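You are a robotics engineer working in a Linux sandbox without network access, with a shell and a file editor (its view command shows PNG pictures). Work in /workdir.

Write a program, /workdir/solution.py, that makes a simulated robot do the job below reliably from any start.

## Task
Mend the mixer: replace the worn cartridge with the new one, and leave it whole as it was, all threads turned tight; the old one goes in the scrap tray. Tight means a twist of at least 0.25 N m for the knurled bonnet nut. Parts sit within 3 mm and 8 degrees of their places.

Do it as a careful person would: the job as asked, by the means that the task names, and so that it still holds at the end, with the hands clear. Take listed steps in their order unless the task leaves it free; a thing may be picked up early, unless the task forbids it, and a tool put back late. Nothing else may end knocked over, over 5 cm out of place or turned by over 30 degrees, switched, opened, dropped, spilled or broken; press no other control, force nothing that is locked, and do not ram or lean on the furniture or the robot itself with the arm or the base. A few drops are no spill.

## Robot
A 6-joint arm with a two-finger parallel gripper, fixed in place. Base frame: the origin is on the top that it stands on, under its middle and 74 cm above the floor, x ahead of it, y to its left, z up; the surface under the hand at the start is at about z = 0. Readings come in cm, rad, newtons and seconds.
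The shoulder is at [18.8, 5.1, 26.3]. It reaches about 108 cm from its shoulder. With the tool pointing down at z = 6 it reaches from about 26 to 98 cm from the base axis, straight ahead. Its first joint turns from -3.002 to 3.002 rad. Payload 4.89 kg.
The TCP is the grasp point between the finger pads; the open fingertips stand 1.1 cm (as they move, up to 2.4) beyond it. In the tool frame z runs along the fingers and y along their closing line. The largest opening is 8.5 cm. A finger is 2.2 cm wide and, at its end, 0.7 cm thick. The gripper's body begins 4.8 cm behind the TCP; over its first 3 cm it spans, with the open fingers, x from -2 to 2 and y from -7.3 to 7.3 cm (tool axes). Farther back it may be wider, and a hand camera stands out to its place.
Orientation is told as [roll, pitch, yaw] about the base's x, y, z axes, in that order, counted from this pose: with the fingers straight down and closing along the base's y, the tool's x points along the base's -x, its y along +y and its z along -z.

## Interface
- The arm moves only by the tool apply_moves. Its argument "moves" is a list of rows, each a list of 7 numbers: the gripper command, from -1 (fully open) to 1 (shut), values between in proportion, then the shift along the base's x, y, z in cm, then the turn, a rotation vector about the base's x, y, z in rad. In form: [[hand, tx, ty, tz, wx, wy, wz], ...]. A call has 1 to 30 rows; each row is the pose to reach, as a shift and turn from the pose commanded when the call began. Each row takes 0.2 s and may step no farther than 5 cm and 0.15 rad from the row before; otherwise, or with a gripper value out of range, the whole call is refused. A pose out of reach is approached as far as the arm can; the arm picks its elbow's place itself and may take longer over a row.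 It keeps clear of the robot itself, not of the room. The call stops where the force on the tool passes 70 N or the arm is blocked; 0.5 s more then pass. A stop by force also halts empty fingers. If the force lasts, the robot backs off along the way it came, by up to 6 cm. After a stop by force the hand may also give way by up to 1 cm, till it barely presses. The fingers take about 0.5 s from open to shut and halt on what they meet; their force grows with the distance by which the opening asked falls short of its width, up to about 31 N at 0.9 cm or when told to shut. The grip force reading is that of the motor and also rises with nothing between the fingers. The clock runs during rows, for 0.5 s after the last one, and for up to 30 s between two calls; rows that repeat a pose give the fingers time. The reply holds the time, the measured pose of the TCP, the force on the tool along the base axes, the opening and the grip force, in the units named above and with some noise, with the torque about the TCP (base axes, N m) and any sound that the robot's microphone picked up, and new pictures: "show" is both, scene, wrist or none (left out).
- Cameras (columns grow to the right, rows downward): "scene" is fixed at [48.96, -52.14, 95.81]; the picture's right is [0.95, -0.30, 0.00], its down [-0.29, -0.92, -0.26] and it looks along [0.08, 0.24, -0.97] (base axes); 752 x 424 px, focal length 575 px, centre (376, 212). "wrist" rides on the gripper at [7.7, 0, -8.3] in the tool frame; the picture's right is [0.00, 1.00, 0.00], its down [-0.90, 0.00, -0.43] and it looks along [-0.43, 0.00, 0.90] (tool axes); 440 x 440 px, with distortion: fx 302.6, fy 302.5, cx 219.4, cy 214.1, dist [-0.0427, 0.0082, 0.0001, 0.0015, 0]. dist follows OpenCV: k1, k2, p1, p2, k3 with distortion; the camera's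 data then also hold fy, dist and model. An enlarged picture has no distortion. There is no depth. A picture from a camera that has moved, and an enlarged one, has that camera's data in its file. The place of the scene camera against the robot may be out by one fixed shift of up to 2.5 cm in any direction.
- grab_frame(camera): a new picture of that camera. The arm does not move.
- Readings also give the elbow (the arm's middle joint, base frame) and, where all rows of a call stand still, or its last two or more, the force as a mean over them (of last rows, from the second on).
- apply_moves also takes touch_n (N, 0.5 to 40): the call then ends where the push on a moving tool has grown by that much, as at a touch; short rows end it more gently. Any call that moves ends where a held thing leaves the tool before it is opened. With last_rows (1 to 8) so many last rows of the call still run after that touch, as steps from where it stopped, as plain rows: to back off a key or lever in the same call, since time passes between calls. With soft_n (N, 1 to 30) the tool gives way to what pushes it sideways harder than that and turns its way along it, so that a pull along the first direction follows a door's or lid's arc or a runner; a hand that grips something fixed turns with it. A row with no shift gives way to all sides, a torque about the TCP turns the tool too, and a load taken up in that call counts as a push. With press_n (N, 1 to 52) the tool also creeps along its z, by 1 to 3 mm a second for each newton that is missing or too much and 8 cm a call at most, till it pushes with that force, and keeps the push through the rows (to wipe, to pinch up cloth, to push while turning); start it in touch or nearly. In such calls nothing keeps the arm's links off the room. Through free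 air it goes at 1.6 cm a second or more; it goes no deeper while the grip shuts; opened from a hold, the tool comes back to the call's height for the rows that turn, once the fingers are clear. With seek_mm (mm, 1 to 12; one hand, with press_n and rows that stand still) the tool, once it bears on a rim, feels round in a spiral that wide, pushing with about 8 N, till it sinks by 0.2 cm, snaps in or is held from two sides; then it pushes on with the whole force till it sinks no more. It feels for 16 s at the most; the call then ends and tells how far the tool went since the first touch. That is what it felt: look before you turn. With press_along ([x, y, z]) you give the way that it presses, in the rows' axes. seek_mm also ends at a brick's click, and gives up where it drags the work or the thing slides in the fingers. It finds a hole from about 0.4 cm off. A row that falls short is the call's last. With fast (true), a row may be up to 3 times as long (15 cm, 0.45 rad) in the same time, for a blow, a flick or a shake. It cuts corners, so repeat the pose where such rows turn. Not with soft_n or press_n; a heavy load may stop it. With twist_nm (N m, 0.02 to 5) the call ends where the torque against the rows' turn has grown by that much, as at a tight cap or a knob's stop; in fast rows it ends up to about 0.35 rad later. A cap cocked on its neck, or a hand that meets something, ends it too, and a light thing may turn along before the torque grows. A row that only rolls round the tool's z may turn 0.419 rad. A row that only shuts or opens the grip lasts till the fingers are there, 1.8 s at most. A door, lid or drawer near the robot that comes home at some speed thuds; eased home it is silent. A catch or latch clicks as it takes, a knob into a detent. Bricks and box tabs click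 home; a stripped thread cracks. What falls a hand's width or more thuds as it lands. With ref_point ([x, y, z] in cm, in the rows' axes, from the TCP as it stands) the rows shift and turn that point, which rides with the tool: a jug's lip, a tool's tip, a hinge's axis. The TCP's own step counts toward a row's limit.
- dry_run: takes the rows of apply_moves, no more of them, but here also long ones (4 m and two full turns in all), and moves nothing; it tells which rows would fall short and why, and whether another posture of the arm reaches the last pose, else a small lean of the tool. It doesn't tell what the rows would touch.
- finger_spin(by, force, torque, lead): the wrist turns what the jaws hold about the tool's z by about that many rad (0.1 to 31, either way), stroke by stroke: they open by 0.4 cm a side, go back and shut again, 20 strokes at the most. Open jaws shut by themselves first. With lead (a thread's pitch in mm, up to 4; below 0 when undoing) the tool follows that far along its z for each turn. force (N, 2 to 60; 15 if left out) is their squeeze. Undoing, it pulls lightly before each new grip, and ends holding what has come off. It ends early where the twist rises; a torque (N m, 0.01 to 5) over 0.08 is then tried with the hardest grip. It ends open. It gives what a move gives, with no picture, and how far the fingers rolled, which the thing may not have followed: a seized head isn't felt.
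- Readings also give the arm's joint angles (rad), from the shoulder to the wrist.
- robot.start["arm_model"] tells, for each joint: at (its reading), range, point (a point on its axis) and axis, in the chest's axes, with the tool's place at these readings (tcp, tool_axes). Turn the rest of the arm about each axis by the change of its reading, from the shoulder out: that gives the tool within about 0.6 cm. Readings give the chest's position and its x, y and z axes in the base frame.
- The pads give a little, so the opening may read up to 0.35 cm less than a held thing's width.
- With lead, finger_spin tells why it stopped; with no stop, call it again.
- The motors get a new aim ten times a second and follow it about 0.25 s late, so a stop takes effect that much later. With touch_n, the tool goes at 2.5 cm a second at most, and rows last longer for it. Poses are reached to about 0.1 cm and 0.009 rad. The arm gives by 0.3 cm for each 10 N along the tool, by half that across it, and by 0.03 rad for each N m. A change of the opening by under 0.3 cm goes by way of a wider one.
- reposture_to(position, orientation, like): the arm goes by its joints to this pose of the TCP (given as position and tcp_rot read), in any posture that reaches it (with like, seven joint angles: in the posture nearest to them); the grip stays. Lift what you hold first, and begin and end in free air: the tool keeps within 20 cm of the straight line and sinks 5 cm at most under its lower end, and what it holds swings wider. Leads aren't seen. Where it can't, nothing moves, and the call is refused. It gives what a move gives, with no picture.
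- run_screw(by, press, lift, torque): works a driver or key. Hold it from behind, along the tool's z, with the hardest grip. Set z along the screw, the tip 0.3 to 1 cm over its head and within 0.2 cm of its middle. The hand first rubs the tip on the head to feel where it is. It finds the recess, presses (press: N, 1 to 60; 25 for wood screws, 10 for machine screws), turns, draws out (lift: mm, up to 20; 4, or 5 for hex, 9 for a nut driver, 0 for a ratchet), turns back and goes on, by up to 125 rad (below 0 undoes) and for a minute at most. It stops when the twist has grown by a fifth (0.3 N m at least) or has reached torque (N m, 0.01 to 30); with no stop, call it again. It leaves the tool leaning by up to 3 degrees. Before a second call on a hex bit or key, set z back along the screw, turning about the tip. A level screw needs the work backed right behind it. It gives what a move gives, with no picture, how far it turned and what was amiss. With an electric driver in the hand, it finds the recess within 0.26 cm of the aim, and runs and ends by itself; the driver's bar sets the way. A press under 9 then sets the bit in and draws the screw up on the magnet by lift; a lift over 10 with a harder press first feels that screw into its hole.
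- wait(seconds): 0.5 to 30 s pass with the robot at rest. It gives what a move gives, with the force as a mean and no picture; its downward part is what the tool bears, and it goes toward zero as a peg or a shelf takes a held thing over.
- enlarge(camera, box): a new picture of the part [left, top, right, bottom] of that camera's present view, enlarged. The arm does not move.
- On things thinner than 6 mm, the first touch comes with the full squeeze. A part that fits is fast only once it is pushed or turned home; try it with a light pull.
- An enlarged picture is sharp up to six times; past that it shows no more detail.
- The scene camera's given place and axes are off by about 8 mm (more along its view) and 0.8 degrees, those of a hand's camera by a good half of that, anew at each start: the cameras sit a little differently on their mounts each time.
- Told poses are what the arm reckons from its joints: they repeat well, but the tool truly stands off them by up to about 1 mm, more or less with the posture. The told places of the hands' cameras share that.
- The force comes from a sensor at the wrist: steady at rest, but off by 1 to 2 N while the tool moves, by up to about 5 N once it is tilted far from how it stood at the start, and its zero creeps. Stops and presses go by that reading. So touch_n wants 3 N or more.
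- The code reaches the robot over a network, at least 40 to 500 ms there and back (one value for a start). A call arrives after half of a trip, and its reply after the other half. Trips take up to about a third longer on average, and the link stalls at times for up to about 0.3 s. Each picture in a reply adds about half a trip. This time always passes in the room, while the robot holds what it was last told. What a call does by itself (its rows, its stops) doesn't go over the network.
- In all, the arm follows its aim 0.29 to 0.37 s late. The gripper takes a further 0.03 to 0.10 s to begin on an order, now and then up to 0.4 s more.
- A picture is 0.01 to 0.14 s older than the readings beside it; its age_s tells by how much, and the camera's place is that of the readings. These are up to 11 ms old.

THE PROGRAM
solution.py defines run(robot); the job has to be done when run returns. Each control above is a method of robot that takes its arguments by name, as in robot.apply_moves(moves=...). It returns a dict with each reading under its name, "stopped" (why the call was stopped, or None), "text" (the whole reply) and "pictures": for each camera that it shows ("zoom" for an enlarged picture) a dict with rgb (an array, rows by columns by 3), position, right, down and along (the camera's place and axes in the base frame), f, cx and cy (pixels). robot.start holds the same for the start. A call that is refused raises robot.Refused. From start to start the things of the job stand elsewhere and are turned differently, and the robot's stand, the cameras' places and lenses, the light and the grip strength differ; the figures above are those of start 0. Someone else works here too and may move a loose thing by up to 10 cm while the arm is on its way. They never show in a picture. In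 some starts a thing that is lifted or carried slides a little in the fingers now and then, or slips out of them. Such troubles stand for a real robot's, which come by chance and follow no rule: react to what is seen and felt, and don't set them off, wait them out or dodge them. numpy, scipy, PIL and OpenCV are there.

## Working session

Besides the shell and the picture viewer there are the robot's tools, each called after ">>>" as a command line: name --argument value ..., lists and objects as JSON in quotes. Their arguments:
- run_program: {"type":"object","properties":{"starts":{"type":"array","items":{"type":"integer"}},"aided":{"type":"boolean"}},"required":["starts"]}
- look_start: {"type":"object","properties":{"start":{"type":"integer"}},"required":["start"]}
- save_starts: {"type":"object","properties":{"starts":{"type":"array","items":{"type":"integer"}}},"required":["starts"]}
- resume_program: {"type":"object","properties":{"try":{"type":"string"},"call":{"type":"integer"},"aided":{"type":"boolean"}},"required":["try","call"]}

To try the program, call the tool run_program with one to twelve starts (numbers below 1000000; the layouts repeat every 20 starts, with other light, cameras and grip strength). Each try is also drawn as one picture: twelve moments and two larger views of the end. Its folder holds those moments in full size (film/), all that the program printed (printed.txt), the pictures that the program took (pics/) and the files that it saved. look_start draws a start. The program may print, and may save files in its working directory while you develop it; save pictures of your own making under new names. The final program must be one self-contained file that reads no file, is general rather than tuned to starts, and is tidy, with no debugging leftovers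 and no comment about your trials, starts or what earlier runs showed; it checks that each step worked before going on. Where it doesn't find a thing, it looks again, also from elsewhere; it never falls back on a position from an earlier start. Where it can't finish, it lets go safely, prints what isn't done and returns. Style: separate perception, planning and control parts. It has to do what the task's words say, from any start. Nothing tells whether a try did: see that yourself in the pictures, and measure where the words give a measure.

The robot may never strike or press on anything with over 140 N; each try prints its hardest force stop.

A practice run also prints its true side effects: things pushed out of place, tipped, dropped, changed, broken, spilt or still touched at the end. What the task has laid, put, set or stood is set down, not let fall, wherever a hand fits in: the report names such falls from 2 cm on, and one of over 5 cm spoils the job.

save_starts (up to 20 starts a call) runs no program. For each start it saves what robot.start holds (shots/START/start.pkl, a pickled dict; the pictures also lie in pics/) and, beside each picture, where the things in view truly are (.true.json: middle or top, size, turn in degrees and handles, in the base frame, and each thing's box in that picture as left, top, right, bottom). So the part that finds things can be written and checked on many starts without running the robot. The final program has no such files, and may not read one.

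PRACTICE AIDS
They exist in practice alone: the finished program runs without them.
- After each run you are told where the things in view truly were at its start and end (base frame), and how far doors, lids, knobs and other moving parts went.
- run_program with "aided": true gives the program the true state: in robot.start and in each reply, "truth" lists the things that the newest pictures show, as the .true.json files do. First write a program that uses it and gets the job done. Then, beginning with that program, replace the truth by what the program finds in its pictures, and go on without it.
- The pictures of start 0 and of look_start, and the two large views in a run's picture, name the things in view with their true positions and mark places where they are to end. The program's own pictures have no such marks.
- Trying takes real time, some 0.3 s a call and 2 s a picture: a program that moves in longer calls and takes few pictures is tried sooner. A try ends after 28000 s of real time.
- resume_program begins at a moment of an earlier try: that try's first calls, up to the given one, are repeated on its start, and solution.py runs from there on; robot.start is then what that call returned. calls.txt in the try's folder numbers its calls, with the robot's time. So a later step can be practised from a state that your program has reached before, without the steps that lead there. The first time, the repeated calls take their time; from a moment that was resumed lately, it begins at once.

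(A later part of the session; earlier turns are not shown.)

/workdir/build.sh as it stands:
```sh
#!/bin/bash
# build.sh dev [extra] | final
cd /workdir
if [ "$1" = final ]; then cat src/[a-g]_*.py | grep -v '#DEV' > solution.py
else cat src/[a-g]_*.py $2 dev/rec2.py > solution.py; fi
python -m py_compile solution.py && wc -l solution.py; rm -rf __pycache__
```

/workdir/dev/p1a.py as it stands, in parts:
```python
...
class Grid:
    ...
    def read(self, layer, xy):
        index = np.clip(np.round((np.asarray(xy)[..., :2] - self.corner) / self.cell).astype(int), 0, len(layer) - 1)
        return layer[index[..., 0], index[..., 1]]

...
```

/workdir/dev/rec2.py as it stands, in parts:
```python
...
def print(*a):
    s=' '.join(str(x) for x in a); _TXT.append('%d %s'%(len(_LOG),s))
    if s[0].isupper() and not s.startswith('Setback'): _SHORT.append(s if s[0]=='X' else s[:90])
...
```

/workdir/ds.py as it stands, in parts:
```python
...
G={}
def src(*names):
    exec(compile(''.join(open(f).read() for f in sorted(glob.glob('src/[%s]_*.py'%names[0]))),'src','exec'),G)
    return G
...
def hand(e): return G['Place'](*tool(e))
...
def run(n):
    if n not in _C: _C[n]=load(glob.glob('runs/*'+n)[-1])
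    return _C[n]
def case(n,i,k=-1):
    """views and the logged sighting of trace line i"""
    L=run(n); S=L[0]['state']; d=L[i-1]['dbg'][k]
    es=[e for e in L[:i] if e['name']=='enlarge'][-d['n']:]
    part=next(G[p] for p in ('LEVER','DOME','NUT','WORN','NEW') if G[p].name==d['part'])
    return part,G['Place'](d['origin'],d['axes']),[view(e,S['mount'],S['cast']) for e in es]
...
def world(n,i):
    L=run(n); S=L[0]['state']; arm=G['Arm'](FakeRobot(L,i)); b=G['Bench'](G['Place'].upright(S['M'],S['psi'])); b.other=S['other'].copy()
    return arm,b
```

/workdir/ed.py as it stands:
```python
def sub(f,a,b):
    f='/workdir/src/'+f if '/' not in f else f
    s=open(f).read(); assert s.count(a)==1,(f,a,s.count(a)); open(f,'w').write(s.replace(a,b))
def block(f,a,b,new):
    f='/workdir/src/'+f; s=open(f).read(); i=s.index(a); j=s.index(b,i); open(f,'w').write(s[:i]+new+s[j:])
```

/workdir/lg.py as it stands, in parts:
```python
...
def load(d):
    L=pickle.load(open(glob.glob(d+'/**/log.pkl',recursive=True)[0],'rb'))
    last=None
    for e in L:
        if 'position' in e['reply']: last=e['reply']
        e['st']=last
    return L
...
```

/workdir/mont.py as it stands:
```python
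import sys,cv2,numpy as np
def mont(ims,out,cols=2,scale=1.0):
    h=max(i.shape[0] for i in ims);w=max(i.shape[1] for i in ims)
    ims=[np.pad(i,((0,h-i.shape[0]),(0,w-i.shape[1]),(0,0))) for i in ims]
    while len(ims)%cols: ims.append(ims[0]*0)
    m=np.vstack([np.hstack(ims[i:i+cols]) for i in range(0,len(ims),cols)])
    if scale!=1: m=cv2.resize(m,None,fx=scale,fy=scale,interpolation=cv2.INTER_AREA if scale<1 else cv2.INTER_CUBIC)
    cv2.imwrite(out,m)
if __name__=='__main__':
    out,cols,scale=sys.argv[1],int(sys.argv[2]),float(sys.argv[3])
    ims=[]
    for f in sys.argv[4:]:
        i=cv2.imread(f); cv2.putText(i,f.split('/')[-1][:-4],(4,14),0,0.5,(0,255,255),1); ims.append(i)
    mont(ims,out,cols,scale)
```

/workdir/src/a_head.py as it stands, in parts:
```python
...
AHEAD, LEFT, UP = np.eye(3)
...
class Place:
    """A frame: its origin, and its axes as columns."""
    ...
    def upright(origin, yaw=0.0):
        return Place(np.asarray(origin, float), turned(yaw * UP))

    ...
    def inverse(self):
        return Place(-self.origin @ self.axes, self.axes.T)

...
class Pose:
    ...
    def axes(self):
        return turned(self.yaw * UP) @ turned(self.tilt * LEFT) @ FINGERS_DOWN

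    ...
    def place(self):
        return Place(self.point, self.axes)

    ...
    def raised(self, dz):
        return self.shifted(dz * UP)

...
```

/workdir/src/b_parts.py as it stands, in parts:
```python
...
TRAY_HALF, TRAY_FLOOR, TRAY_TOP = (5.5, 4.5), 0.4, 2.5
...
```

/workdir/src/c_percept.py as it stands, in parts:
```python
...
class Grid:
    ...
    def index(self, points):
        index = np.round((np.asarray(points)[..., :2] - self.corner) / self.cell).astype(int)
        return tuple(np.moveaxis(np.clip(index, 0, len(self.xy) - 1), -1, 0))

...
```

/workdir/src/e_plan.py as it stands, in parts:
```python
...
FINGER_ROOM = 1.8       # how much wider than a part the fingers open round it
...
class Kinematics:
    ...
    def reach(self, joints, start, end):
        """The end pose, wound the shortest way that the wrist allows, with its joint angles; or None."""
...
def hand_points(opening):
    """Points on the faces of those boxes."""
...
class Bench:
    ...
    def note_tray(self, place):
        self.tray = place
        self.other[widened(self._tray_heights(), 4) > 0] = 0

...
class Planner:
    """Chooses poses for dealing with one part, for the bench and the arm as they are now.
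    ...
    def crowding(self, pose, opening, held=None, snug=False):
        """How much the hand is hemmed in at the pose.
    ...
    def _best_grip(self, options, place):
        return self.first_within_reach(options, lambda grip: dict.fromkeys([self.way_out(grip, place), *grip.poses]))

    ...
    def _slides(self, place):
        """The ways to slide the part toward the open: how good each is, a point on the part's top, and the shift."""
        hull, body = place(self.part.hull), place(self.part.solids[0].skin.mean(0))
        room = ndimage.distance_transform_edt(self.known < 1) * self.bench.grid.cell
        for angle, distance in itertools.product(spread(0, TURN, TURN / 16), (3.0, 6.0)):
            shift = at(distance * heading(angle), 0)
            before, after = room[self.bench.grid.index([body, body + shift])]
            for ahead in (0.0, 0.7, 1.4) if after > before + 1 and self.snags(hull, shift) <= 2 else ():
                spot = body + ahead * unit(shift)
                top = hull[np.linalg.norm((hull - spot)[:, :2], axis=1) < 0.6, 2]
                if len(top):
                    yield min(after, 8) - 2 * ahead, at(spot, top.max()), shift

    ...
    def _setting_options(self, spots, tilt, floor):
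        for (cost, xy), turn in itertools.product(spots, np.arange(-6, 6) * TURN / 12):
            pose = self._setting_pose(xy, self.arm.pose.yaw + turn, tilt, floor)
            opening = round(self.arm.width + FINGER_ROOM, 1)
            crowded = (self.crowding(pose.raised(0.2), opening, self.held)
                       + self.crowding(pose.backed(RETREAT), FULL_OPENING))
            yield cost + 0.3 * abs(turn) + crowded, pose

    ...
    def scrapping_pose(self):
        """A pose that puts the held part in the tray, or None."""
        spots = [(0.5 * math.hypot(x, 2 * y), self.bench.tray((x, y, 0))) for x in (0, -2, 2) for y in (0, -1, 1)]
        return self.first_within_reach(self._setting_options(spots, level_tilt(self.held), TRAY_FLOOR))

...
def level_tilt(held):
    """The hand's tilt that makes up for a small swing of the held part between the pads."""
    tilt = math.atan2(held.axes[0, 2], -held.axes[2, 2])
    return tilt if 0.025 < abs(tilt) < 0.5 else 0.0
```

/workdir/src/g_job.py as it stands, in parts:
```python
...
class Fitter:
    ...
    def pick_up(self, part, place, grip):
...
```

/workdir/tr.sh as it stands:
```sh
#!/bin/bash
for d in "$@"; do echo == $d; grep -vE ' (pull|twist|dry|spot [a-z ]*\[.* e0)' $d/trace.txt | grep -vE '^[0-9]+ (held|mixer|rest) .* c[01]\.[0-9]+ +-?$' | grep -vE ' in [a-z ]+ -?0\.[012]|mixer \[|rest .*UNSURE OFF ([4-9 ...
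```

>>> run_program --starts '[180,181,182,183,184,185,186,187,188,189,190,191]' --aided true

```text
start 180: the program ran to its end; ended at 1218 s after 653 calls; force stops 0; side effects: mx worn was dropped, not set down; picture: runs/050_start180/film.png
truly, at the start (base frame, cm): new cartridge middle [48.1, -21.9, 3.3], turned -80.0 degrees; chrome dome middle [55.0, -31.3, 10.0], turned 10.0 degrees; mixer lever middle [55.6, -34.5, 12.8], turned 10.0 degrees; scrap tray top [75.0, -40.5, 0.4], turned 24.0 degrees
truly, at the end (base frame, cm): chrome dome middle [55.0, -31.3, 10.0], turned 10.0 degrees; mixer lever middle [55.6, -34.4, 12.8], turned 11.0 degrees; worn cartridge middle [75.0, -40.5, 3.7], turned 10.0 degrees; scrap tray top [75.0, -40.5, 0.4], turned 24.0 degrees; mixer leaflet middle [77.5, -11.5, 13.3], turned -46.0 degrees; scrap tray middle [75.0, -40.5, 1.3], turned 24.0 degrees
The mixer is mended. cpu 230

start 181: the program ran to its end; ended at 1482 s after 880 calls; force stops 0; side effects: mx nut was dropped, not set down; mx cartridge was dropped, not set down; picture: runs/050_start181/film.png
truly, at the start (base frame, cm): new cartridge middle [23.0, -72.1, 3.3], turned 137.0 degrees; chrome dome middle [26.8, -51.0, 10.0], turned -35.0 degrees; mixer lever middle [24.9, -53.7, 12.8], turned -35.0 degrees; scrap tray top [31.8, -76.5, 0.4], turned -90.0 degrees
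truly, at the end (base frame, cm): chrome dome middle [26.8, -51.0, 10.0], turned -36.0 degrees; mixer lever middle [24.9, -53.6, 12.8], turned -35.0 degrees; worn cartridge middle [31.8, -76.5, 3.7], turned -35.0 degrees; scrap tray top [31.8, -76.6, 0.4], turned -90.0 degrees; mixer leaflet middle [53.5, -60.5, 13.3], turned -104.0 degrees; scrap tray middle [31.8, -76.6, 1.3], turned -90.0 degrees
The mixer is mended. cpu 382

start 182: the program ran to its end; ended at 1257 s after 657 calls; force stops 0; side effects: none; picture: runs/050_start182/film.png
truly, at the start (base frame, cm): new cartridge middle [53.1, -23.6, 3.3], turned -84.0 degrees; chrome dome middle [44.4, -13.6, 10.0], turned 10.0 degrees; mixer lever middle [45.0, -16.8, 12.8], turned 10.0 degrees; scrap tray top [67.8, -23.3, 0.4], turned 139.0 degrees; mixer leaflet middle [66.0, 4.9, 13.3], turned -39.0 degrees
truly, at the end (base frame, cm): chrome dome middle [44.4, -13.6, 10.0], turned 10.0 degrees; mixer lever middle [45.0, -16.8, 12.8], turned 10.0 degrees; worn cartridge middle [67.9, -23.3, 3.7], turned 10.0 degrees; scrap tray top [67.8, -23.3, 0.4], turned 139.0 degrees; mixer leaflet middle [66.0, 4.9, 13.3], turned -39.0 degrees; scrap tray middle [67.8, -23.3, 1.3], turned 139.0 degrees
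The mixer is mended. cpu 191

start 183: the program ran to its end; ended at 577 s after 289 calls; force stops 0; side effects: mx worn was dropped, not set down; picture: runs/050_start183/film.png
truly, at the start (base frame, cm): new cartridge middle [10.0, -31.3, 3.3], turned -26.0 degrees; chrome dome middle [26.8, -36.0, 10.0], turned -35.0 degrees; mixer lever middle [24.9, -38.7, 12.8], turned -35.0 degrees; scrap tray top [38.4, -39.4, 0.4], turned 81.0 degrees
truly, at the end (base frame, cm): new cartridge middle [10.0, -31.3, 3.3], turned -26.0 degrees; knurled bonnet nut middle [11.8, -48.4, 0.8], turned 50.0 degrees; chrome dome middle [36.3, -25.5, 1.2], turned -35.0 degrees; mixer lever middle [28.3, -53.2, 1.3], turned -35.0 degrees; worn cartridge middle [8.0, -21.2, 1.7], turned -35.0 degrees; scrap tray top [38.4, -39.4, 0.4], turned 81.0 degrees; scrap tray middle [38.4, -39.4, 1.3], turned 81.0 degrees; mixer leaflet middle [57.0, -50.6, 13.3], turned -89.0 degrees
Stopped, since the worn cartridge is nowhere to be seen. Not done: put the worn cartridge  cpu 226

start 184: the program ran to its end; ended at 1300 s after 647 calls; force stops 0; side effects: none; picture: runs/050_start184/film.png
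truly, at the start (base frame, cm): new cartridge middle [54.8, -22.8, 3.3], turned -162.0 degrees; chrome dome middle [44.4, -27.7, 10.0], turned 10.0 degrees; mixer lever middle [45.0, -30.9, 12.8], turned 10.0 degrees; scrap tray top [59.8, -36.9, 0.4], turned 153.0 degrees; mixer leaflet middle [67.6, -9.6, 13.3], turned -49.0 degrees; fill valve leaflet middle [33.7, 22.4, 13.3], turned -45.0 degrees
truly, at the end (base frame, cm): chrome dome middle [44.4, -27.7, 10.0], turned -142.0 degrees; mixer lever middle [44.9, -30.9, 12.8], turned 10.0 degrees; worn cartridge middle [59.9, -37.0, 3.7], turned 10.0 degrees; scrap tray top [59.8, -36.9, 0.4], turned 153.0 degrees; scrap tray middle [59.8, -36.9, 1.3], turned 153.0 degrees; mixer leaflet middle [67.6, -9.6, 13.3], turned -49.0 degrees
The mixer is mended. cpu 227

start 185: the program ran to its end; ended at 1113 s after 615 calls; force stops 0; side effects: none; picture: runs/050_start185/film.png
truly, at the start (base frame, cm): new cartridge middle [59.0, -19.5, 3.3], turned 88.0 degrees; chrome dome middle [47.9, -10.0, 10.0], turned 10.0 degrees; mixer lever middle [48.5, -13.2, 12.8], turned 10.0 degrees; scrap tray top [69.5, -24.5, 0.4], turned -45.0 degrees
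truly, at the end (base frame, cm): chrome dome middle [47.9, -10.0, 10.0], turned 10.0 degrees; mixer lever middle [48.5, -13.2, 12.8], turned 10.0 degrees; worn cartridge middle [69.5, -24.6, 3.7], turned 42.0 degrees; scrap tray top [69.5, -24.5, 0.4], turned -45.0 degrees; mixer leaflet middle [79.3, -3.9, 13.3], turned -60.0 degrees; scrap tray middle [69.5, -24.5, 1.3], turned -45.0 degrees
The mixer is mended. cpu 198

start 186: the program ran to its end; ended at 1168 s after 649 calls; force stops 0; side effects: none; picture: runs/050_start186/film.png
truly, at the start (base frame, cm): new cartridge middle [57.8, -32.7, 3.3], turned -174.0 degrees; chrome dome middle [47.9, -24.2, 10.0], turned 10.0 degrees; mixer lever middle [48.5, -27.4, 12.8], turned 10.0 degrees; scrap tray top [69.5, -38.7, 0.4], turned -45.0 degrees; scrap tray middle [69.5, -38.7, 1.3], turned -45.0 degrees; mixer leaflet middle [67.8, -8.0, 13.3], turned -47.0 degrees
truly, at the end (base frame, cm): chrome dome middle [47.9, -24.2, 10.0], turned -11.0 degrees; mixer lever middle [48.5, -27.4, 12.8], turned 10.0 degrees; worn cartridge middle [69.5, -38.7, 3.7], turned 10.0 degrees; scrap tray top [69.5, -38.7, 0.4], turned -45.0 degrees; mixer leaflet middle [67.8, -8.0, 13.3], turned -47.0 degrees; scrap tray middle [69.5, -38.7, 1.3], turned -45.0 degrees
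The mixer is mended. cpu 269

start 187: the program ran to its end; ended at 1356 s after 692 calls; force stops 0; side effects: mx cartridge was dropped, not set down; mx dome was dropped, not set down; mx lever was dropped, not set down; picture: runs/050_start187/film.png
truly, at the start (base frame, cm): new cartridge middle [63.5, -15.8, 3.3], turned -74.0 degrees; chrome dome middle [55.0, -24.2, 10.0], turned 10.0 degrees; mixer lever middle [55.6, -27.4, 12.8], turned 10.0 degrees; scrap tray top [69.1, -30.8, 0.4], turned 4.0 degrees; scrap tray middle [69.1, -30.8, 1.3], turned 4.0 degrees
truly, at the end (base frame, cm): chrome dome middle [55.0, -24.2, 10.0], turned -165.0 degrees; mixer lever middle [55.6, -27.4, 12.8], turned 10.0 degrees; worn cartridge middle [69.1, -30.8, 3.7], turned 9.0 degrees; scrap tray top [69.1, -30.8, 0.4], turned 4.0 degrees; scrap tray middle [69.1, -30.8, 1.3], turned 4.0 degrees; mixer leaflet middle [80.3, -7.6, 13.3], turned -41.0 degrees
The mixer is mended. cpu 315

start 188: the program ran to its end; ended at 457 s after 242 calls; force stops 0; side effects: none; picture: runs/050_start188/film.png
truly, at the start (base frame, cm): new cartridge middle [39.3, 4.2, 3.3], turned -74.0 degrees; chrome dome middle [40.9, -10.0, 10.0], turned 10.0 degrees; mixer lever middle [41.4, -13.2, 12.8], turned 10.0 degrees; scrap tray top [62.4, -24.5, 0.4], turned -45.0 degrees
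truly, at the end (base frame, cm): new cartridge middle [39.3, 4.2, 3.3], turned -74.0 degrees; knurled bonnet nut middle [53.9, -15.1, 0.8], turned 116.0 degrees; chrome dome middle [35.9, -27.2, 1.2], turned -20.0 degrees; mixer lever middle [47.7, -32.1, 1.3], turned 173.0 degrees; worn cartridge middle [57.3, -37.5, 1.9], turned 127.0 degrees; scrap tray top [62.4, -24.5, 0.4], turned -45.0 degrees; scrap tray middle [62.4, -24.5, 1.3], turned -45.0 degrees
Stopped, since the hand cannot get at the scrap tray. Not done: put the worn cartridge in  cpu 94

start 189: the program ran to its end; ended at 820 s after 500 calls; force stops 0; side effects: none; picture: runs/050_start189/film.png
truly, at the start (base frame, cm): new cartridge middle [49.7, -26.5, 3.3], turned 30.0 degrees; chrome dome middle [40.9, -10.0, 10.0], turned 10.0 degrees; mixer lever middle [41.4, -13.2, 12.8], turned 10.0 degrees; scrap tray top [54.1, -9.4, 0.4], turned -164.0 degrees; mixer leaflet middle [66.7, 5.0, 13.3], turned -46.0 degrees; scrap tray middle [54.1, -9.4, 1.3], turned -164.0 degrees
truly, at the end (base frame, cm): chrome dome middle [40.9, -10.0, 10.0], turned 10.0 degrees; mixer lever middle [41.4, -13.3, 12.7], turned 9.0 degrees; worn cartridge middle [54.1, -9.3, 3.7], turned 105.0 degrees; scrap tray top [54.1, -9.4, 0.4], turned -164.0 degrees; scrap tray middle [54.1, -9.4, 1.3], turned -164.0 degrees; mixer leaflet middle [66.7, 5.0, 13.3], turned -46.0 degrees
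The mixer is mended. cpu 134

start 190: the program ran to its end; ended at 1284 s after 634 calls; force stops 0; side effects: mx worn was dropped, not set down; picture: runs/050_start190/film.png
truly, at the start (base frame, cm): new cartridge middle [61.8, -34.1, 3.3], turned -119.0 degrees; chrome dome middle [55.0, -17.1, 10.0], turned 10.0 degrees; mixer lever middle [55.6, -20.3, 12.8], turned 10.0 degrees; scrap tray top [72.4, -27.2, 0.4], turned -113.0 degrees
truly, at the end (base frame, cm): chrome dome middle [55.0, -17.1, 10.0], turned 10.0 degrees; mixer lever middle [55.6, -20.3, 12.8], turned 11.0 degrees; worn cartridge middle [72.3, -27.1, 3.7], turned 10.0 degrees; scrap tray top [72.4, -27.2, 0.4], turned -113.0 degrees; mixer leaflet middle [81.6, -5.5, 13.3], turned -34.0 degrees; scrap tray middle [72.4, -27.2, 1.3], turned -113.0 degrees
The mixer is mended. cpu 174

start 191: the program ran to its end; ended at 892 s after 525 calls; force stops 0; side effects: none; picture: runs/050_start191/film.png
truly, at the start (base frame, cm): new cartridge middle [62.4, -36.1, 3.3], turned -23.0 degrees; chrome dome middle [51.5, -27.7, 10.0], turned 10.0 degrees; mixer lever middle [52.0, -30.9, 12.8], turned 10.0 degrees; scrap tray top [73.0, -42.2, 0.4], turned -45.0 degrees; mixer leaflet middle [72.3, -17.8, 13.3], turned -45.0 degrees; fill valve leaflet middle [40.8, 22.4, 13.3], turned -45.0 degrees; black float middle [29.6, 10.5, 2.2], turned -45.0 degrees
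truly, at the end (base frame, cm): chrome dome middle [51.5, -27.7, 10.0], turned 10.0 degrees; mixer lever middle [52.1, -30.9, 12.8], turned 11.0 degrees; worn cartridge middle [72.9, -42.2, 3.7], turned 131.0 degrees; scrap tray top [73.0, -42.2, 0.4], turned -45.0 degrees; mixer leaflet middle [72.3, -17.8, 13.3], turned -45.0 degrees; scrap tray middle [73.0, -42.2, 1.3], turned -45.0 degrees
The mixer is mended. cpu 161
```

```bash
cd /workdir; ./tr.sh runs/050_start183 runs/050_start188 | cut -c1-125; python - <<'EOF'
# height of each part's lowest point at every release made by the program itself
from lg import *
import glob
for d in sorted(glob.glob('runs/050_start*')):
    if d[-3:] not in ('180','181','183','187','190'): continue
    L=load(d); inj=[int(l.split()[0]) for l in open(d+'/trace.txt') if ' inj ' in l]; out=[]
    for i in range(1,len(L)):
        a,b=L[i-1]['st'],L[i]['st']
        if a['finger_force']>15 and a['width']>0.5 and b['width']>a['width']+0.5 and not any(abs(i-j)<3 for j in inj):
            M=L[0]['state']['M']
            if np.hypot(*(np.array(a['position'][:2])-M[:2]))>2: out.append((i,round(a['position'][2],1),round(a['width'],1)))
    print(d[-3:],[l.split()[2]+':'+l.split(']')[0].split()[-1] for l in open(d+'/trace.txt') if ' inj ' in l],sorted(out,key=lambda t:-t[1])[:7])
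EOF
```

```text
== runs/050_start183
46 inj lever [ 30.2 -50.5 3.1] 14.9
68 inj dome [ 36.3 -25.5 6.3] 14.1
69 dome: it slipped .
146 inj nut [ 26.8 -35.9 18.8] 0.0
147 nut: it slipped .
187 inj worn cartridge [ 33.7 -38.1 22.8] 7.2
188 worn cartridge: it slipped .
194 mixer worn [ 26.94 -35.99 7.02] yaw -125.3 sl 0.1 e0.37 c0.72 UNSURE OFF 25.5 true [8.0, -21.2, 1.7] tilt 90
215 rest worn [ 10. -18.51 1.75] yaw -35.1 sl 90.3 e0.29 c0.51 UNSURE 
222 rest worn [ 10.29 -17.94 1.74] yaw -34.9 sl 90.0 e0.10 c0.51 UNSURE OFF 0.7 true [8.0, -21.2, 1.7] tilt 90
272 ventures [29.9 0. 27.6]
278 ventures [ 28.8 -11. 18.5]
288 mixer worn [ 26.83 -35.93 6.64] yaw -124.9 sl 0.1 e0.37 c0.73 UNSURE OFF 25.3 true [8.0, -21.2, 1.7] tilt 90
288 Stopped, since the worn cartridge is nowhere to be seen. Not done: put the worn cartridge in the scrap tray; fit the new 
== runs/050_start188
41 inj lever [ 39.1 -17.9 18.9] 8.0
42 lever: it slipped .
97 inj dome [ 35.9 -27.1 7.5] 17.8
98 dome: it slipped .
193 inj worn cartridge [ 61.9 -24.1 22.2] 25.3
194 worn cartridge: it slipped .
201 rest worn [ 67.27 -23.49 1.73] yaw -41.1 sl 89.8 e0.18 c0.91 UNSURE -
225 way out [ 0.4 -2. 0.3]
231 held worn [ 0.8 -0.06 1.54] yaw -51.1 sl 90.7 e0.58 c0.98 OFF 0.3 true [59.9, -25.5, 23.7] tilt 90
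231 Stopped, since the hand cannot get at the scrap tray. Not done: put the worn cartridge in the scrap tray; fit the new car
236 held worn [0.8 0.05 1.59] yaw -52.1 sl 90.7 e0.59 c0.95 OFF 0.4 true [57.3, -37.5, 7.4] tilt 90
180 ['lever:12.1', 'dome:18.6', 'nut:14.4', 'worn:14.', 'lever:18.8'] [(475, 7.3, 0.9), (451, 6.2, 2.4), (117, 2.8, 3.8), (188, 2.5, 3.8), (308, 2.5, 5.2), (325, 2.4, 5.1), (339, 2.4, 5.1)]
181 ['lever:18.9', 'dome:18.6', 'nut:18.7', 'new:20.3', 'nut:18.6', 'dome:13.'] [(303, 7.3, 0.9), (404, 7.3, 0.9), (476, 7.3, 0.9), (278, 6.2, 2.4), (94, 3.7, 2.5), (459, 3.5, 3.5), (145, 2.6, 3.8)]
183 ['lever:3.1', 'dome:6.3', 'nut:18.8', 'worn:22.8'] [(49, 3.1, 3.8), (172, 2.4, 4.7), (84, 2.3, 5.1), (98, 2.3, 5.1)]
187 ['lever:10.7', 'dome:13.5', 'nut:18.8', 'worn:19.', 'new:25.2', 'dome:18.5', 'lever:18.7'] [(341, 7.3, 0.9), (287, 6.2, 2.4), (614, 2.7, 3.8), (82, 2.6, 3.8), (144, 2.5, 3.8), (178, 2.4, 5.1), (249, 2.4, 4.7)]
190 ['lever:18.8', 'nut:18.6', 'worn:13.9', 'nut:18.6', 'dome:18.5', 'lever:9.6'] [(391, 7.3, 0.9), (365, 6.1, 2.4), (78, 3.2, 3.8), (145, 2.5, 3.8), (322, 2.5, 4.7), (448, 2.4, 4.7), (469, 2.4, 4.6)]
```

View /workdir/runs/050_start183/film.png

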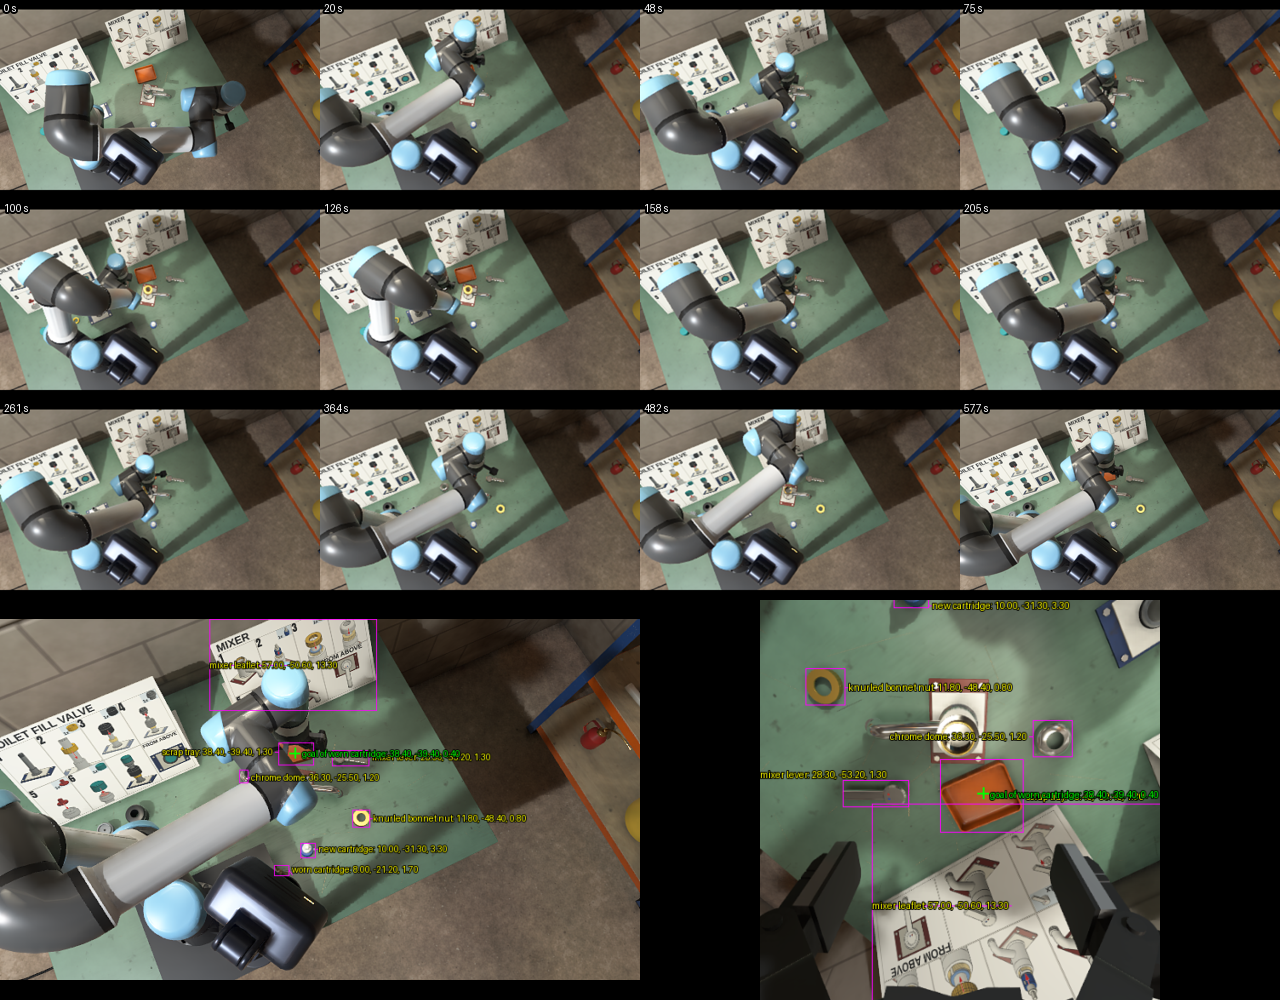

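```bash
cd /workdir && awk '$1>=218' runs/050_start188/trace.txt | cut -c1-260 | head -20; python - <<'EOF'
from ds import *
src('a-g'); globals().update({k:v for k,v in G.items() if k not in('run','__builtins__')})
n='050_start188'; L=run(n); arm,b=world(n,230); part,pl,vs=case(n,231)
print(L[0]['state'].keys()); print(arm.pose.point,arm.pose.yaw,arm.width)
b.places={}; b.note_tray(Place.upright([62.4,-24.5,0],math.radians(-45)))
held=arm.hand.inverse@pl; print(held.origin,held.axes.round(2))
P=Planner(b,arm,part,held)
spots = [(0.5 * math.hypot(x, 2 * y), b.tray((x, y, 0))) for x in (0, -2, 2) for y in (0, -1, 1)]
o=list(P._setting_options(spots,level_tilt(held),TRAY_FLOOR)); print(np.array([c for c,_ in o]).reshape(9,12).round(0))
for c,p in o[:12]:
    q=p.raised(.2); h=q.place(hand_points(round(arm.width+FINGER_ROOM,1))); l=(q.place@held)(part.hull)+.3*UP
    print(round(math.degrees(p.yaw)),p.point.round(2),[[int((x[:,2]<H[b.grid.index(x)]).sum()) for H in (P.known,P.solid)] for x in (h,l)])
EOF
```

```text
225 way out [ 0.4 -2.   0.3]
231 held worn  [ 0.8  -0.06  1.54] yaw -51.1 sl 90.7 e0.58 c0.98  OFF 0.3 true [59.9, -25.5, 23.7] tilt 90
231 Stopped, since the hand cannot get at the scrap tray. Not done: put the worn cartridge in the scrap tray; fit the new cartridge; tighten the bonnet nut; fit the dome; fit the lever.
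236 held worn  [0.8  0.05 1.59] yaw -52.1 sl 90.7 e0.59 c0.95  OFF 0.4 true [57.3, -37.5, 7.4] tilt 90
dict_keys(['M', 'psi', 'mount', 'cast', 'other', 'known'])
[ 61.97 -24.    25.13] -2.477 3.44
[ 0.79985444 -0.05649988  1.54300067] [[ 0.01 -0.01 -1.  ]
 [ 0.71  0.71  0.  ]
 [ 0.71 -0.71  0.01]]
[[inf inf inf inf inf inf inf inf inf inf inf inf]
 [inf inf inf inf  3. inf inf inf inf inf inf inf]
 [inf inf inf inf inf inf inf inf inf inf  4. inf]
 [inf inf inf inf inf inf inf inf inf inf inf inf]
 [inf inf inf inf inf inf inf inf inf inf inf inf]
 [inf inf inf inf inf inf inf inf inf inf inf inf]
 [inf inf inf inf inf inf inf inf inf inf inf inf]
 [inf inf inf inf inf inf inf inf inf inf inf inf]
 [inf inf inf inf inf inf inf inf inf inf inf inf]]
-322 [ 60.49 -26.05   3.73] [[0, 1], [0, 0]]
-292 [ 61.52 -26.8    3.73] [[2, 2], [0, 0]]
-262 [ 62.79 -26.93   3.73] [[2, 4], [0, 0]]
-232 [ 63.95 -26.41   3.73] [[0, 1], [0, 0]]
-202 [ 64.7  -25.38   3.73] [[2, 3], [0, 0]]
-172 [ 64.83 -24.11   3.73] [[2, 4], [0, 0]]
-142 [ 64.31 -22.95   3.73] [[0, 2], [0, 0]]
-112 [ 63.28 -22.2    3.73] [[2, 2], [0, 0]]
-82 [ 62.01 -22.07   3.73] [[2, 4], [0, 0]]
-52 [ 60.85 -22.59   3.73] [[0, 1], [0, 0]]
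-22 [ 60.1  -23.62   3.73] [[1, 3], [0, 0]]
8 [ 59.97 -24.89   3.73] [[1, 4], [0, 0]]
```

```bash
cd /workdir && awk '$1>=200 && $1<225' runs/050_start188/trace.txt | cut -c1-140; python - <<'EOF'
from ed import *
sub('e_plan.py','self.crowding(pose.raised(0.2), opening, self.held)','self.crowding(pose.raised(0.2), opening, self.held, snug=True)')
EOF
python - <<'EOF'
from ds import *
src('a-g'); globals().update({k:v for k,v in G.items() if k not in('run','__builtins__')})
n='050_start188'; L=run(n); arm,b=world(n,230); part,pl,vs=case(n,231)
held=arm.hand.inverse@pl
for yaw in (-45,-38,-30):
    b.places={}; b.note_tray(Place.upright([62.4,-24.5,0],math.radians(yaw)))
    p=Planner(b,arm,part,held).scrapping_pose(); print(b.tray.inverse(p.point).round(1),round(math.degrees(p.yaw))-yaw)
EOF
for s in 180 181 182 184 185 186 187 189 190 191; do ./tr.sh runs/050_start$s | grep -v " inj \|slipped\|righting\|UNSURE\| OFF 0\.[0-5]" | cut -c1-120; done
```

```text
201 rest worn  [ 67.27 -23.49   1.73] yaw -41.1 sl 89.8 e0.18 c0.91 UNSURE -
210 spot worn cartridge [ 46.4 -20.1] 0.5 e0.43 c0.86
210 spot worn cartridge [ 41.9 -20.6] 0.11 e0.26 c0.69
210 spot worn cartridge [ 49.9 -17.1] 0.1 e0.36 c0.86
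210 spot worn cartridge [ 36.4 -11.1] 0.09 e0.17 c0.55
210 spot worn cartridge [44.9 -8.1] 0.08 e0.24 c0.52
210 spot worn cartridge [ 41.9 -15.1] 0.08 e0.21 c0.54
216 rest worn  [ 48.58 -17.87   1.83] yaw -51.4 sl 90.7 e0.60 c0.92  
[2.2 0.  3.7] -157
[ 2.4 -0.3  3.7] -164
[-2.4 -0.4  3.7] 8
== runs/050_start180
76 lever: the fingers shut to 2.4 cm and not to 3.8 cm.
143 spot refused [ 52.4 -15.5 1.9]
154 spot refused [ 38.2 -28.8 1.9]
282 ventures [ 39. -12.7 18.5]
652 The mixer is mended.
== runs/050_start181
66 lever: the fingers met something on their way down.
868 in lever 0.62 []
879 The mixer is mended.
== runs/050_start182
574 rest lever [ 43.75 -41.13 1.55] yaw -67.3 sl 91.1 e0.70 c0.98 OFF 0.9 true [43.8, -44.7, 1.5] tilt 90
583 lever: the fingers shut to 3.5 cm and not to 3.8 cm.
656 The mixer is mended.
== runs/050_start184
399 in new cartridge 2.85 []
426 nut: the fingers shut to 3.2 cm and not to 4.6 cm.
646 The mixer is mended.
== runs/050_start185
614 The mixer is mended.
== runs/050_start186
277 new cartridge: the fingers shut to 0.0 cm and not to 0.9 cm.
515 in dome 0.73 []
518 in dome 0.65 []
648 The mixer is mended.
== runs/050_start187
478 rest dome [ 50.22 -24.93 3.72] yaw 96.0 sl 82.1 e0.69 c0.97 OFF 10.8 true [41.4, -21.8, 1.2] tilt 0
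485 dome: the fingers shut to 3.7 cm and not to 5.1 cm.
691 The mixer is mended.
== runs/050_start189
499 The mixer is mended.
== runs/050_start190
421 in new cartridge 2.7 []
622 in lever 1.53 []
633 The mixer is mended.
== runs/050_start191
127 spot refused [ 51.5 -47.7 2.4]
395 in dome 1.6 []
524 The mixer is mended.
```

```bash
cd /workdir && ./build.sh final && awk 'length>120' solution.py; grep -n "_INJ\|_RES\|DEV\|truth\|open(\|dbg\|pickle" solution.py; grep -n "print(" solution.py; python - <<'EOF'
import ast,re,collections
s=open('solution.py').read(); t=ast.parse(s); c=collections.Counter(re.findall(r'[A-Za-z_]\w*',s))
names=set()
for n in ast.walk(t):
    if isinstance(n,(ast.FunctionDef,ast.ClassDef)): names.add(n.name)
    if isinstance(n,ast.Name) and isinstance(n.ctx,ast.Store): names.add(n.id)
    if isinstance(n,ast.Attribute) and isinstance(n.ctx,ast.Store): names.add(n.attr)
    if isinstance(n,ast.alias): names.add(n.asname or n.name)
print('unused:',[n for n in names if c[n]<2 and not n.startswith('__')])
for f in ast.walk(t):
    if isinstance(f,ast.FunctionDef):
        st={n.id for n in ast.walk(f) if isinstance(n,ast.Name) and isinstance(n.ctx,ast.Store)}|{a.arg for a in f.args.args}
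        ld={n.id for n in ast.walk(f) if isinstance(n,ast.Name) and isinstance(n.ctx,ast.Load)}
        u=st-ld-{'_','self'}
        if u: print(f.name,u)
EOF
sed -n '/    def drag(self/,/    def release/p;/    def fetch(self/,/    def take_off/p;/    def within_reach/,/    def first_within/p;/    def _best_grip/,/    def carrying/p' solution.py
```

```text
2034 solution.py
1806:                print(f"Setback with the {part.name}: {setback}.")
2018:        print("Nothing is done: the mixer is nowhere to be seen.")
2028:        print("The mixer is mended.")
2030:        print(f"Stopped, since {trouble}. Not done: {'; '.join(step[0] for step in steps)}.")
2034:        print(f"The hand could not be taken clear: {trouble}.")
unused: []
    def within_reach(self, pose):
        """Whether the arm gets to the pose and away again, and keeps its wrist off the bench and the mixer there."""
        reached = pose and self.arm.reach(pose)
        if reached is None:
            return False
        end, joints = reached
        corners = np.vstack([self.arm.kinematics.forward(joints)[1][3:-1], pose.backed(HAND_LENGTH).point])
        links = np.linspace(corners[:-1], corners[1:], 8).reshape(-1, 3)
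        if (links[:, 2] < self.under_wrist[self.bench.grid.index(links)] + 7).any():
            return False
        lifted, across = self.route(end)
        way_in = [lifted.toward(across, share) for share in np.linspace(0, 1, 7)] + [end.raised(-0.8)]
        return self.arm.would_pass(way_in + [end.backed(RETREAT), end.backed(RETREAT).at_height(SURVEY_HEIGHT)])

    def first_within_reach(self, options, poses=lambda option: [option]):
    def _best_grip(self, options, place):
        return self.first_within_reach(options, lambda grip: dict.fromkeys([self.way_out(grip, place), *grip.poses]))

    def carrying_grip(self, place):
    def drag(self, first, last):
        """Presses the shut fingertips lightly on a part, and draws it along the bench."""
        self.arm.preset(0.0)
        pose = self.travel(first)
        self.try_move(pose.raised(1.0), step=0.4, touch_n=6)
        self.try_move(pose.raised(-0.6), step=0.1, touch_n=3.5)
        self.try_move(self.arm.pose.raised(-0.25), step=0.1)
        self.try_move(self.arm.pose.shifted(last.point - first.point), step=0.2, touch_n=15)
        self.move(self.arm.pose.backed(RETREAT), step=1.0)

    def release(self):
    def fetch(self, part):
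        """Ends with the part in the hand, held from above.

        One that has fallen over is stood up first; one that is hemmed in, or was missed twice, is drawn into the open.
        """
        for _ in range(10):
            place = self.bench.places[part] if part in self.untouched else self.scout.find(part)
            self.untouched.discard(part)
            if self.bench.on_mixer(place) and place.slant < 0.35:
                self.take_off(part, place)
                return
            tries = sum(apart(pose.point, place(part.middle)) < part.radius for pose in self.bench.tried)
            if tries % 3 == 2 and self.coax(part, place):
                continue
            grip = self.hand.planner(part).carrying_grip(place)
            if grip is not None:
                self.pick_up(part, place, grip)
                return
            grip = self.plan(part, Planner.righting_grip, place)
            if grip is not None:
                self.bench.shunned[self.bench.grid.index(place.origin)] |= place.slant < 0.1
                self.pick_up(part, place, grip)
                self.park(part, grip.tilt_after)
            elif not self.coax(part, place):
                raise Trouble(f"the {part.name} lies where the hand cannot get at it")
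        raise Trouble(f"the {part.name} cannot be stood up in the open")

    def coax(self, part, place):
        """Draws a part that is hemmed in toward the open. Tells whether there was a way to."""
        poses = self.hand.planner(part).dragging_poses(place)
        if poses is not None:
            self.bench.tried.append(poses[0])
            self.hand.drag(*poses)
            self.bench.places[part] = place.shifted((poses[1].point - poses[0].point) / 2)
        return poses is not None

    def pick_up(self, part, place, grip):
        way_out = self.hand.planner(part).way_out(grip, place)
        self.bench.tried.append(grip.poses[0])
        self.hand.grasp(grip)
        self.hand.hold(part, grip.poses[-1].place.inverse @ place)
        if way_out is not grip.poses[-1]:
            if not self.hand.try_move(way_out.wound_near(self.arm.pose.yaw), step=0.4, touch_n=8):
                self.hand.release()
                raise Setback("it is caught under the spout")
        self.bench.tried.pop()
        self.hand.move(self.arm.pose.raised(1.5), step=0.5)

    def take_off(self, part, place):
```

```bash
cd /workdir && python - <<'EOF'
from ed import *
sub('e_plan.py','reached = pose and self.arm.reach(pose)','reached = None if pose is None else self.arm.reach(pose)')
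sub('e_plan.py','''    def _best_grip(self, options, place):
''','''    def _best_grip(self, options, place):
        """The cheapest grip that is within reach and leaves the part a way out."""
''')
sub('e_plan.py','''        room = ndimage.distance_transform_edt(self.known < 1) * self.bench.grid.cell
''','''        free = np.maximum(self.known, self.bench.other) < 1
        room = np.minimum(ndimage.distance_transform_edt(free) * self.bench.grid.cell, 8)
''')
sub('e_plan.py','yield min(after, 8) - 2 * ahead','yield after - 2 * ahead')
sub('g_job.py','''    def pick_up(self, part, place, grip):
''','''    def pick_up(self, part, place, grip):
        """Takes the part off the bench."""
''')
EOF
./build.sh final && awk 'length>120' solution.py; python cov.py 40 NEW; cp solution.py v/final_051.py
```

```text
2037 solution.py
NEW 0 {'carry': 35, 'right': 4, 'nudge': 1, 'none': 0} []
NEW 1 {'carry': 0, 'right': 36, 'nudge': 3, 'none': 1} [(5.7, 1.3, 172)]
```

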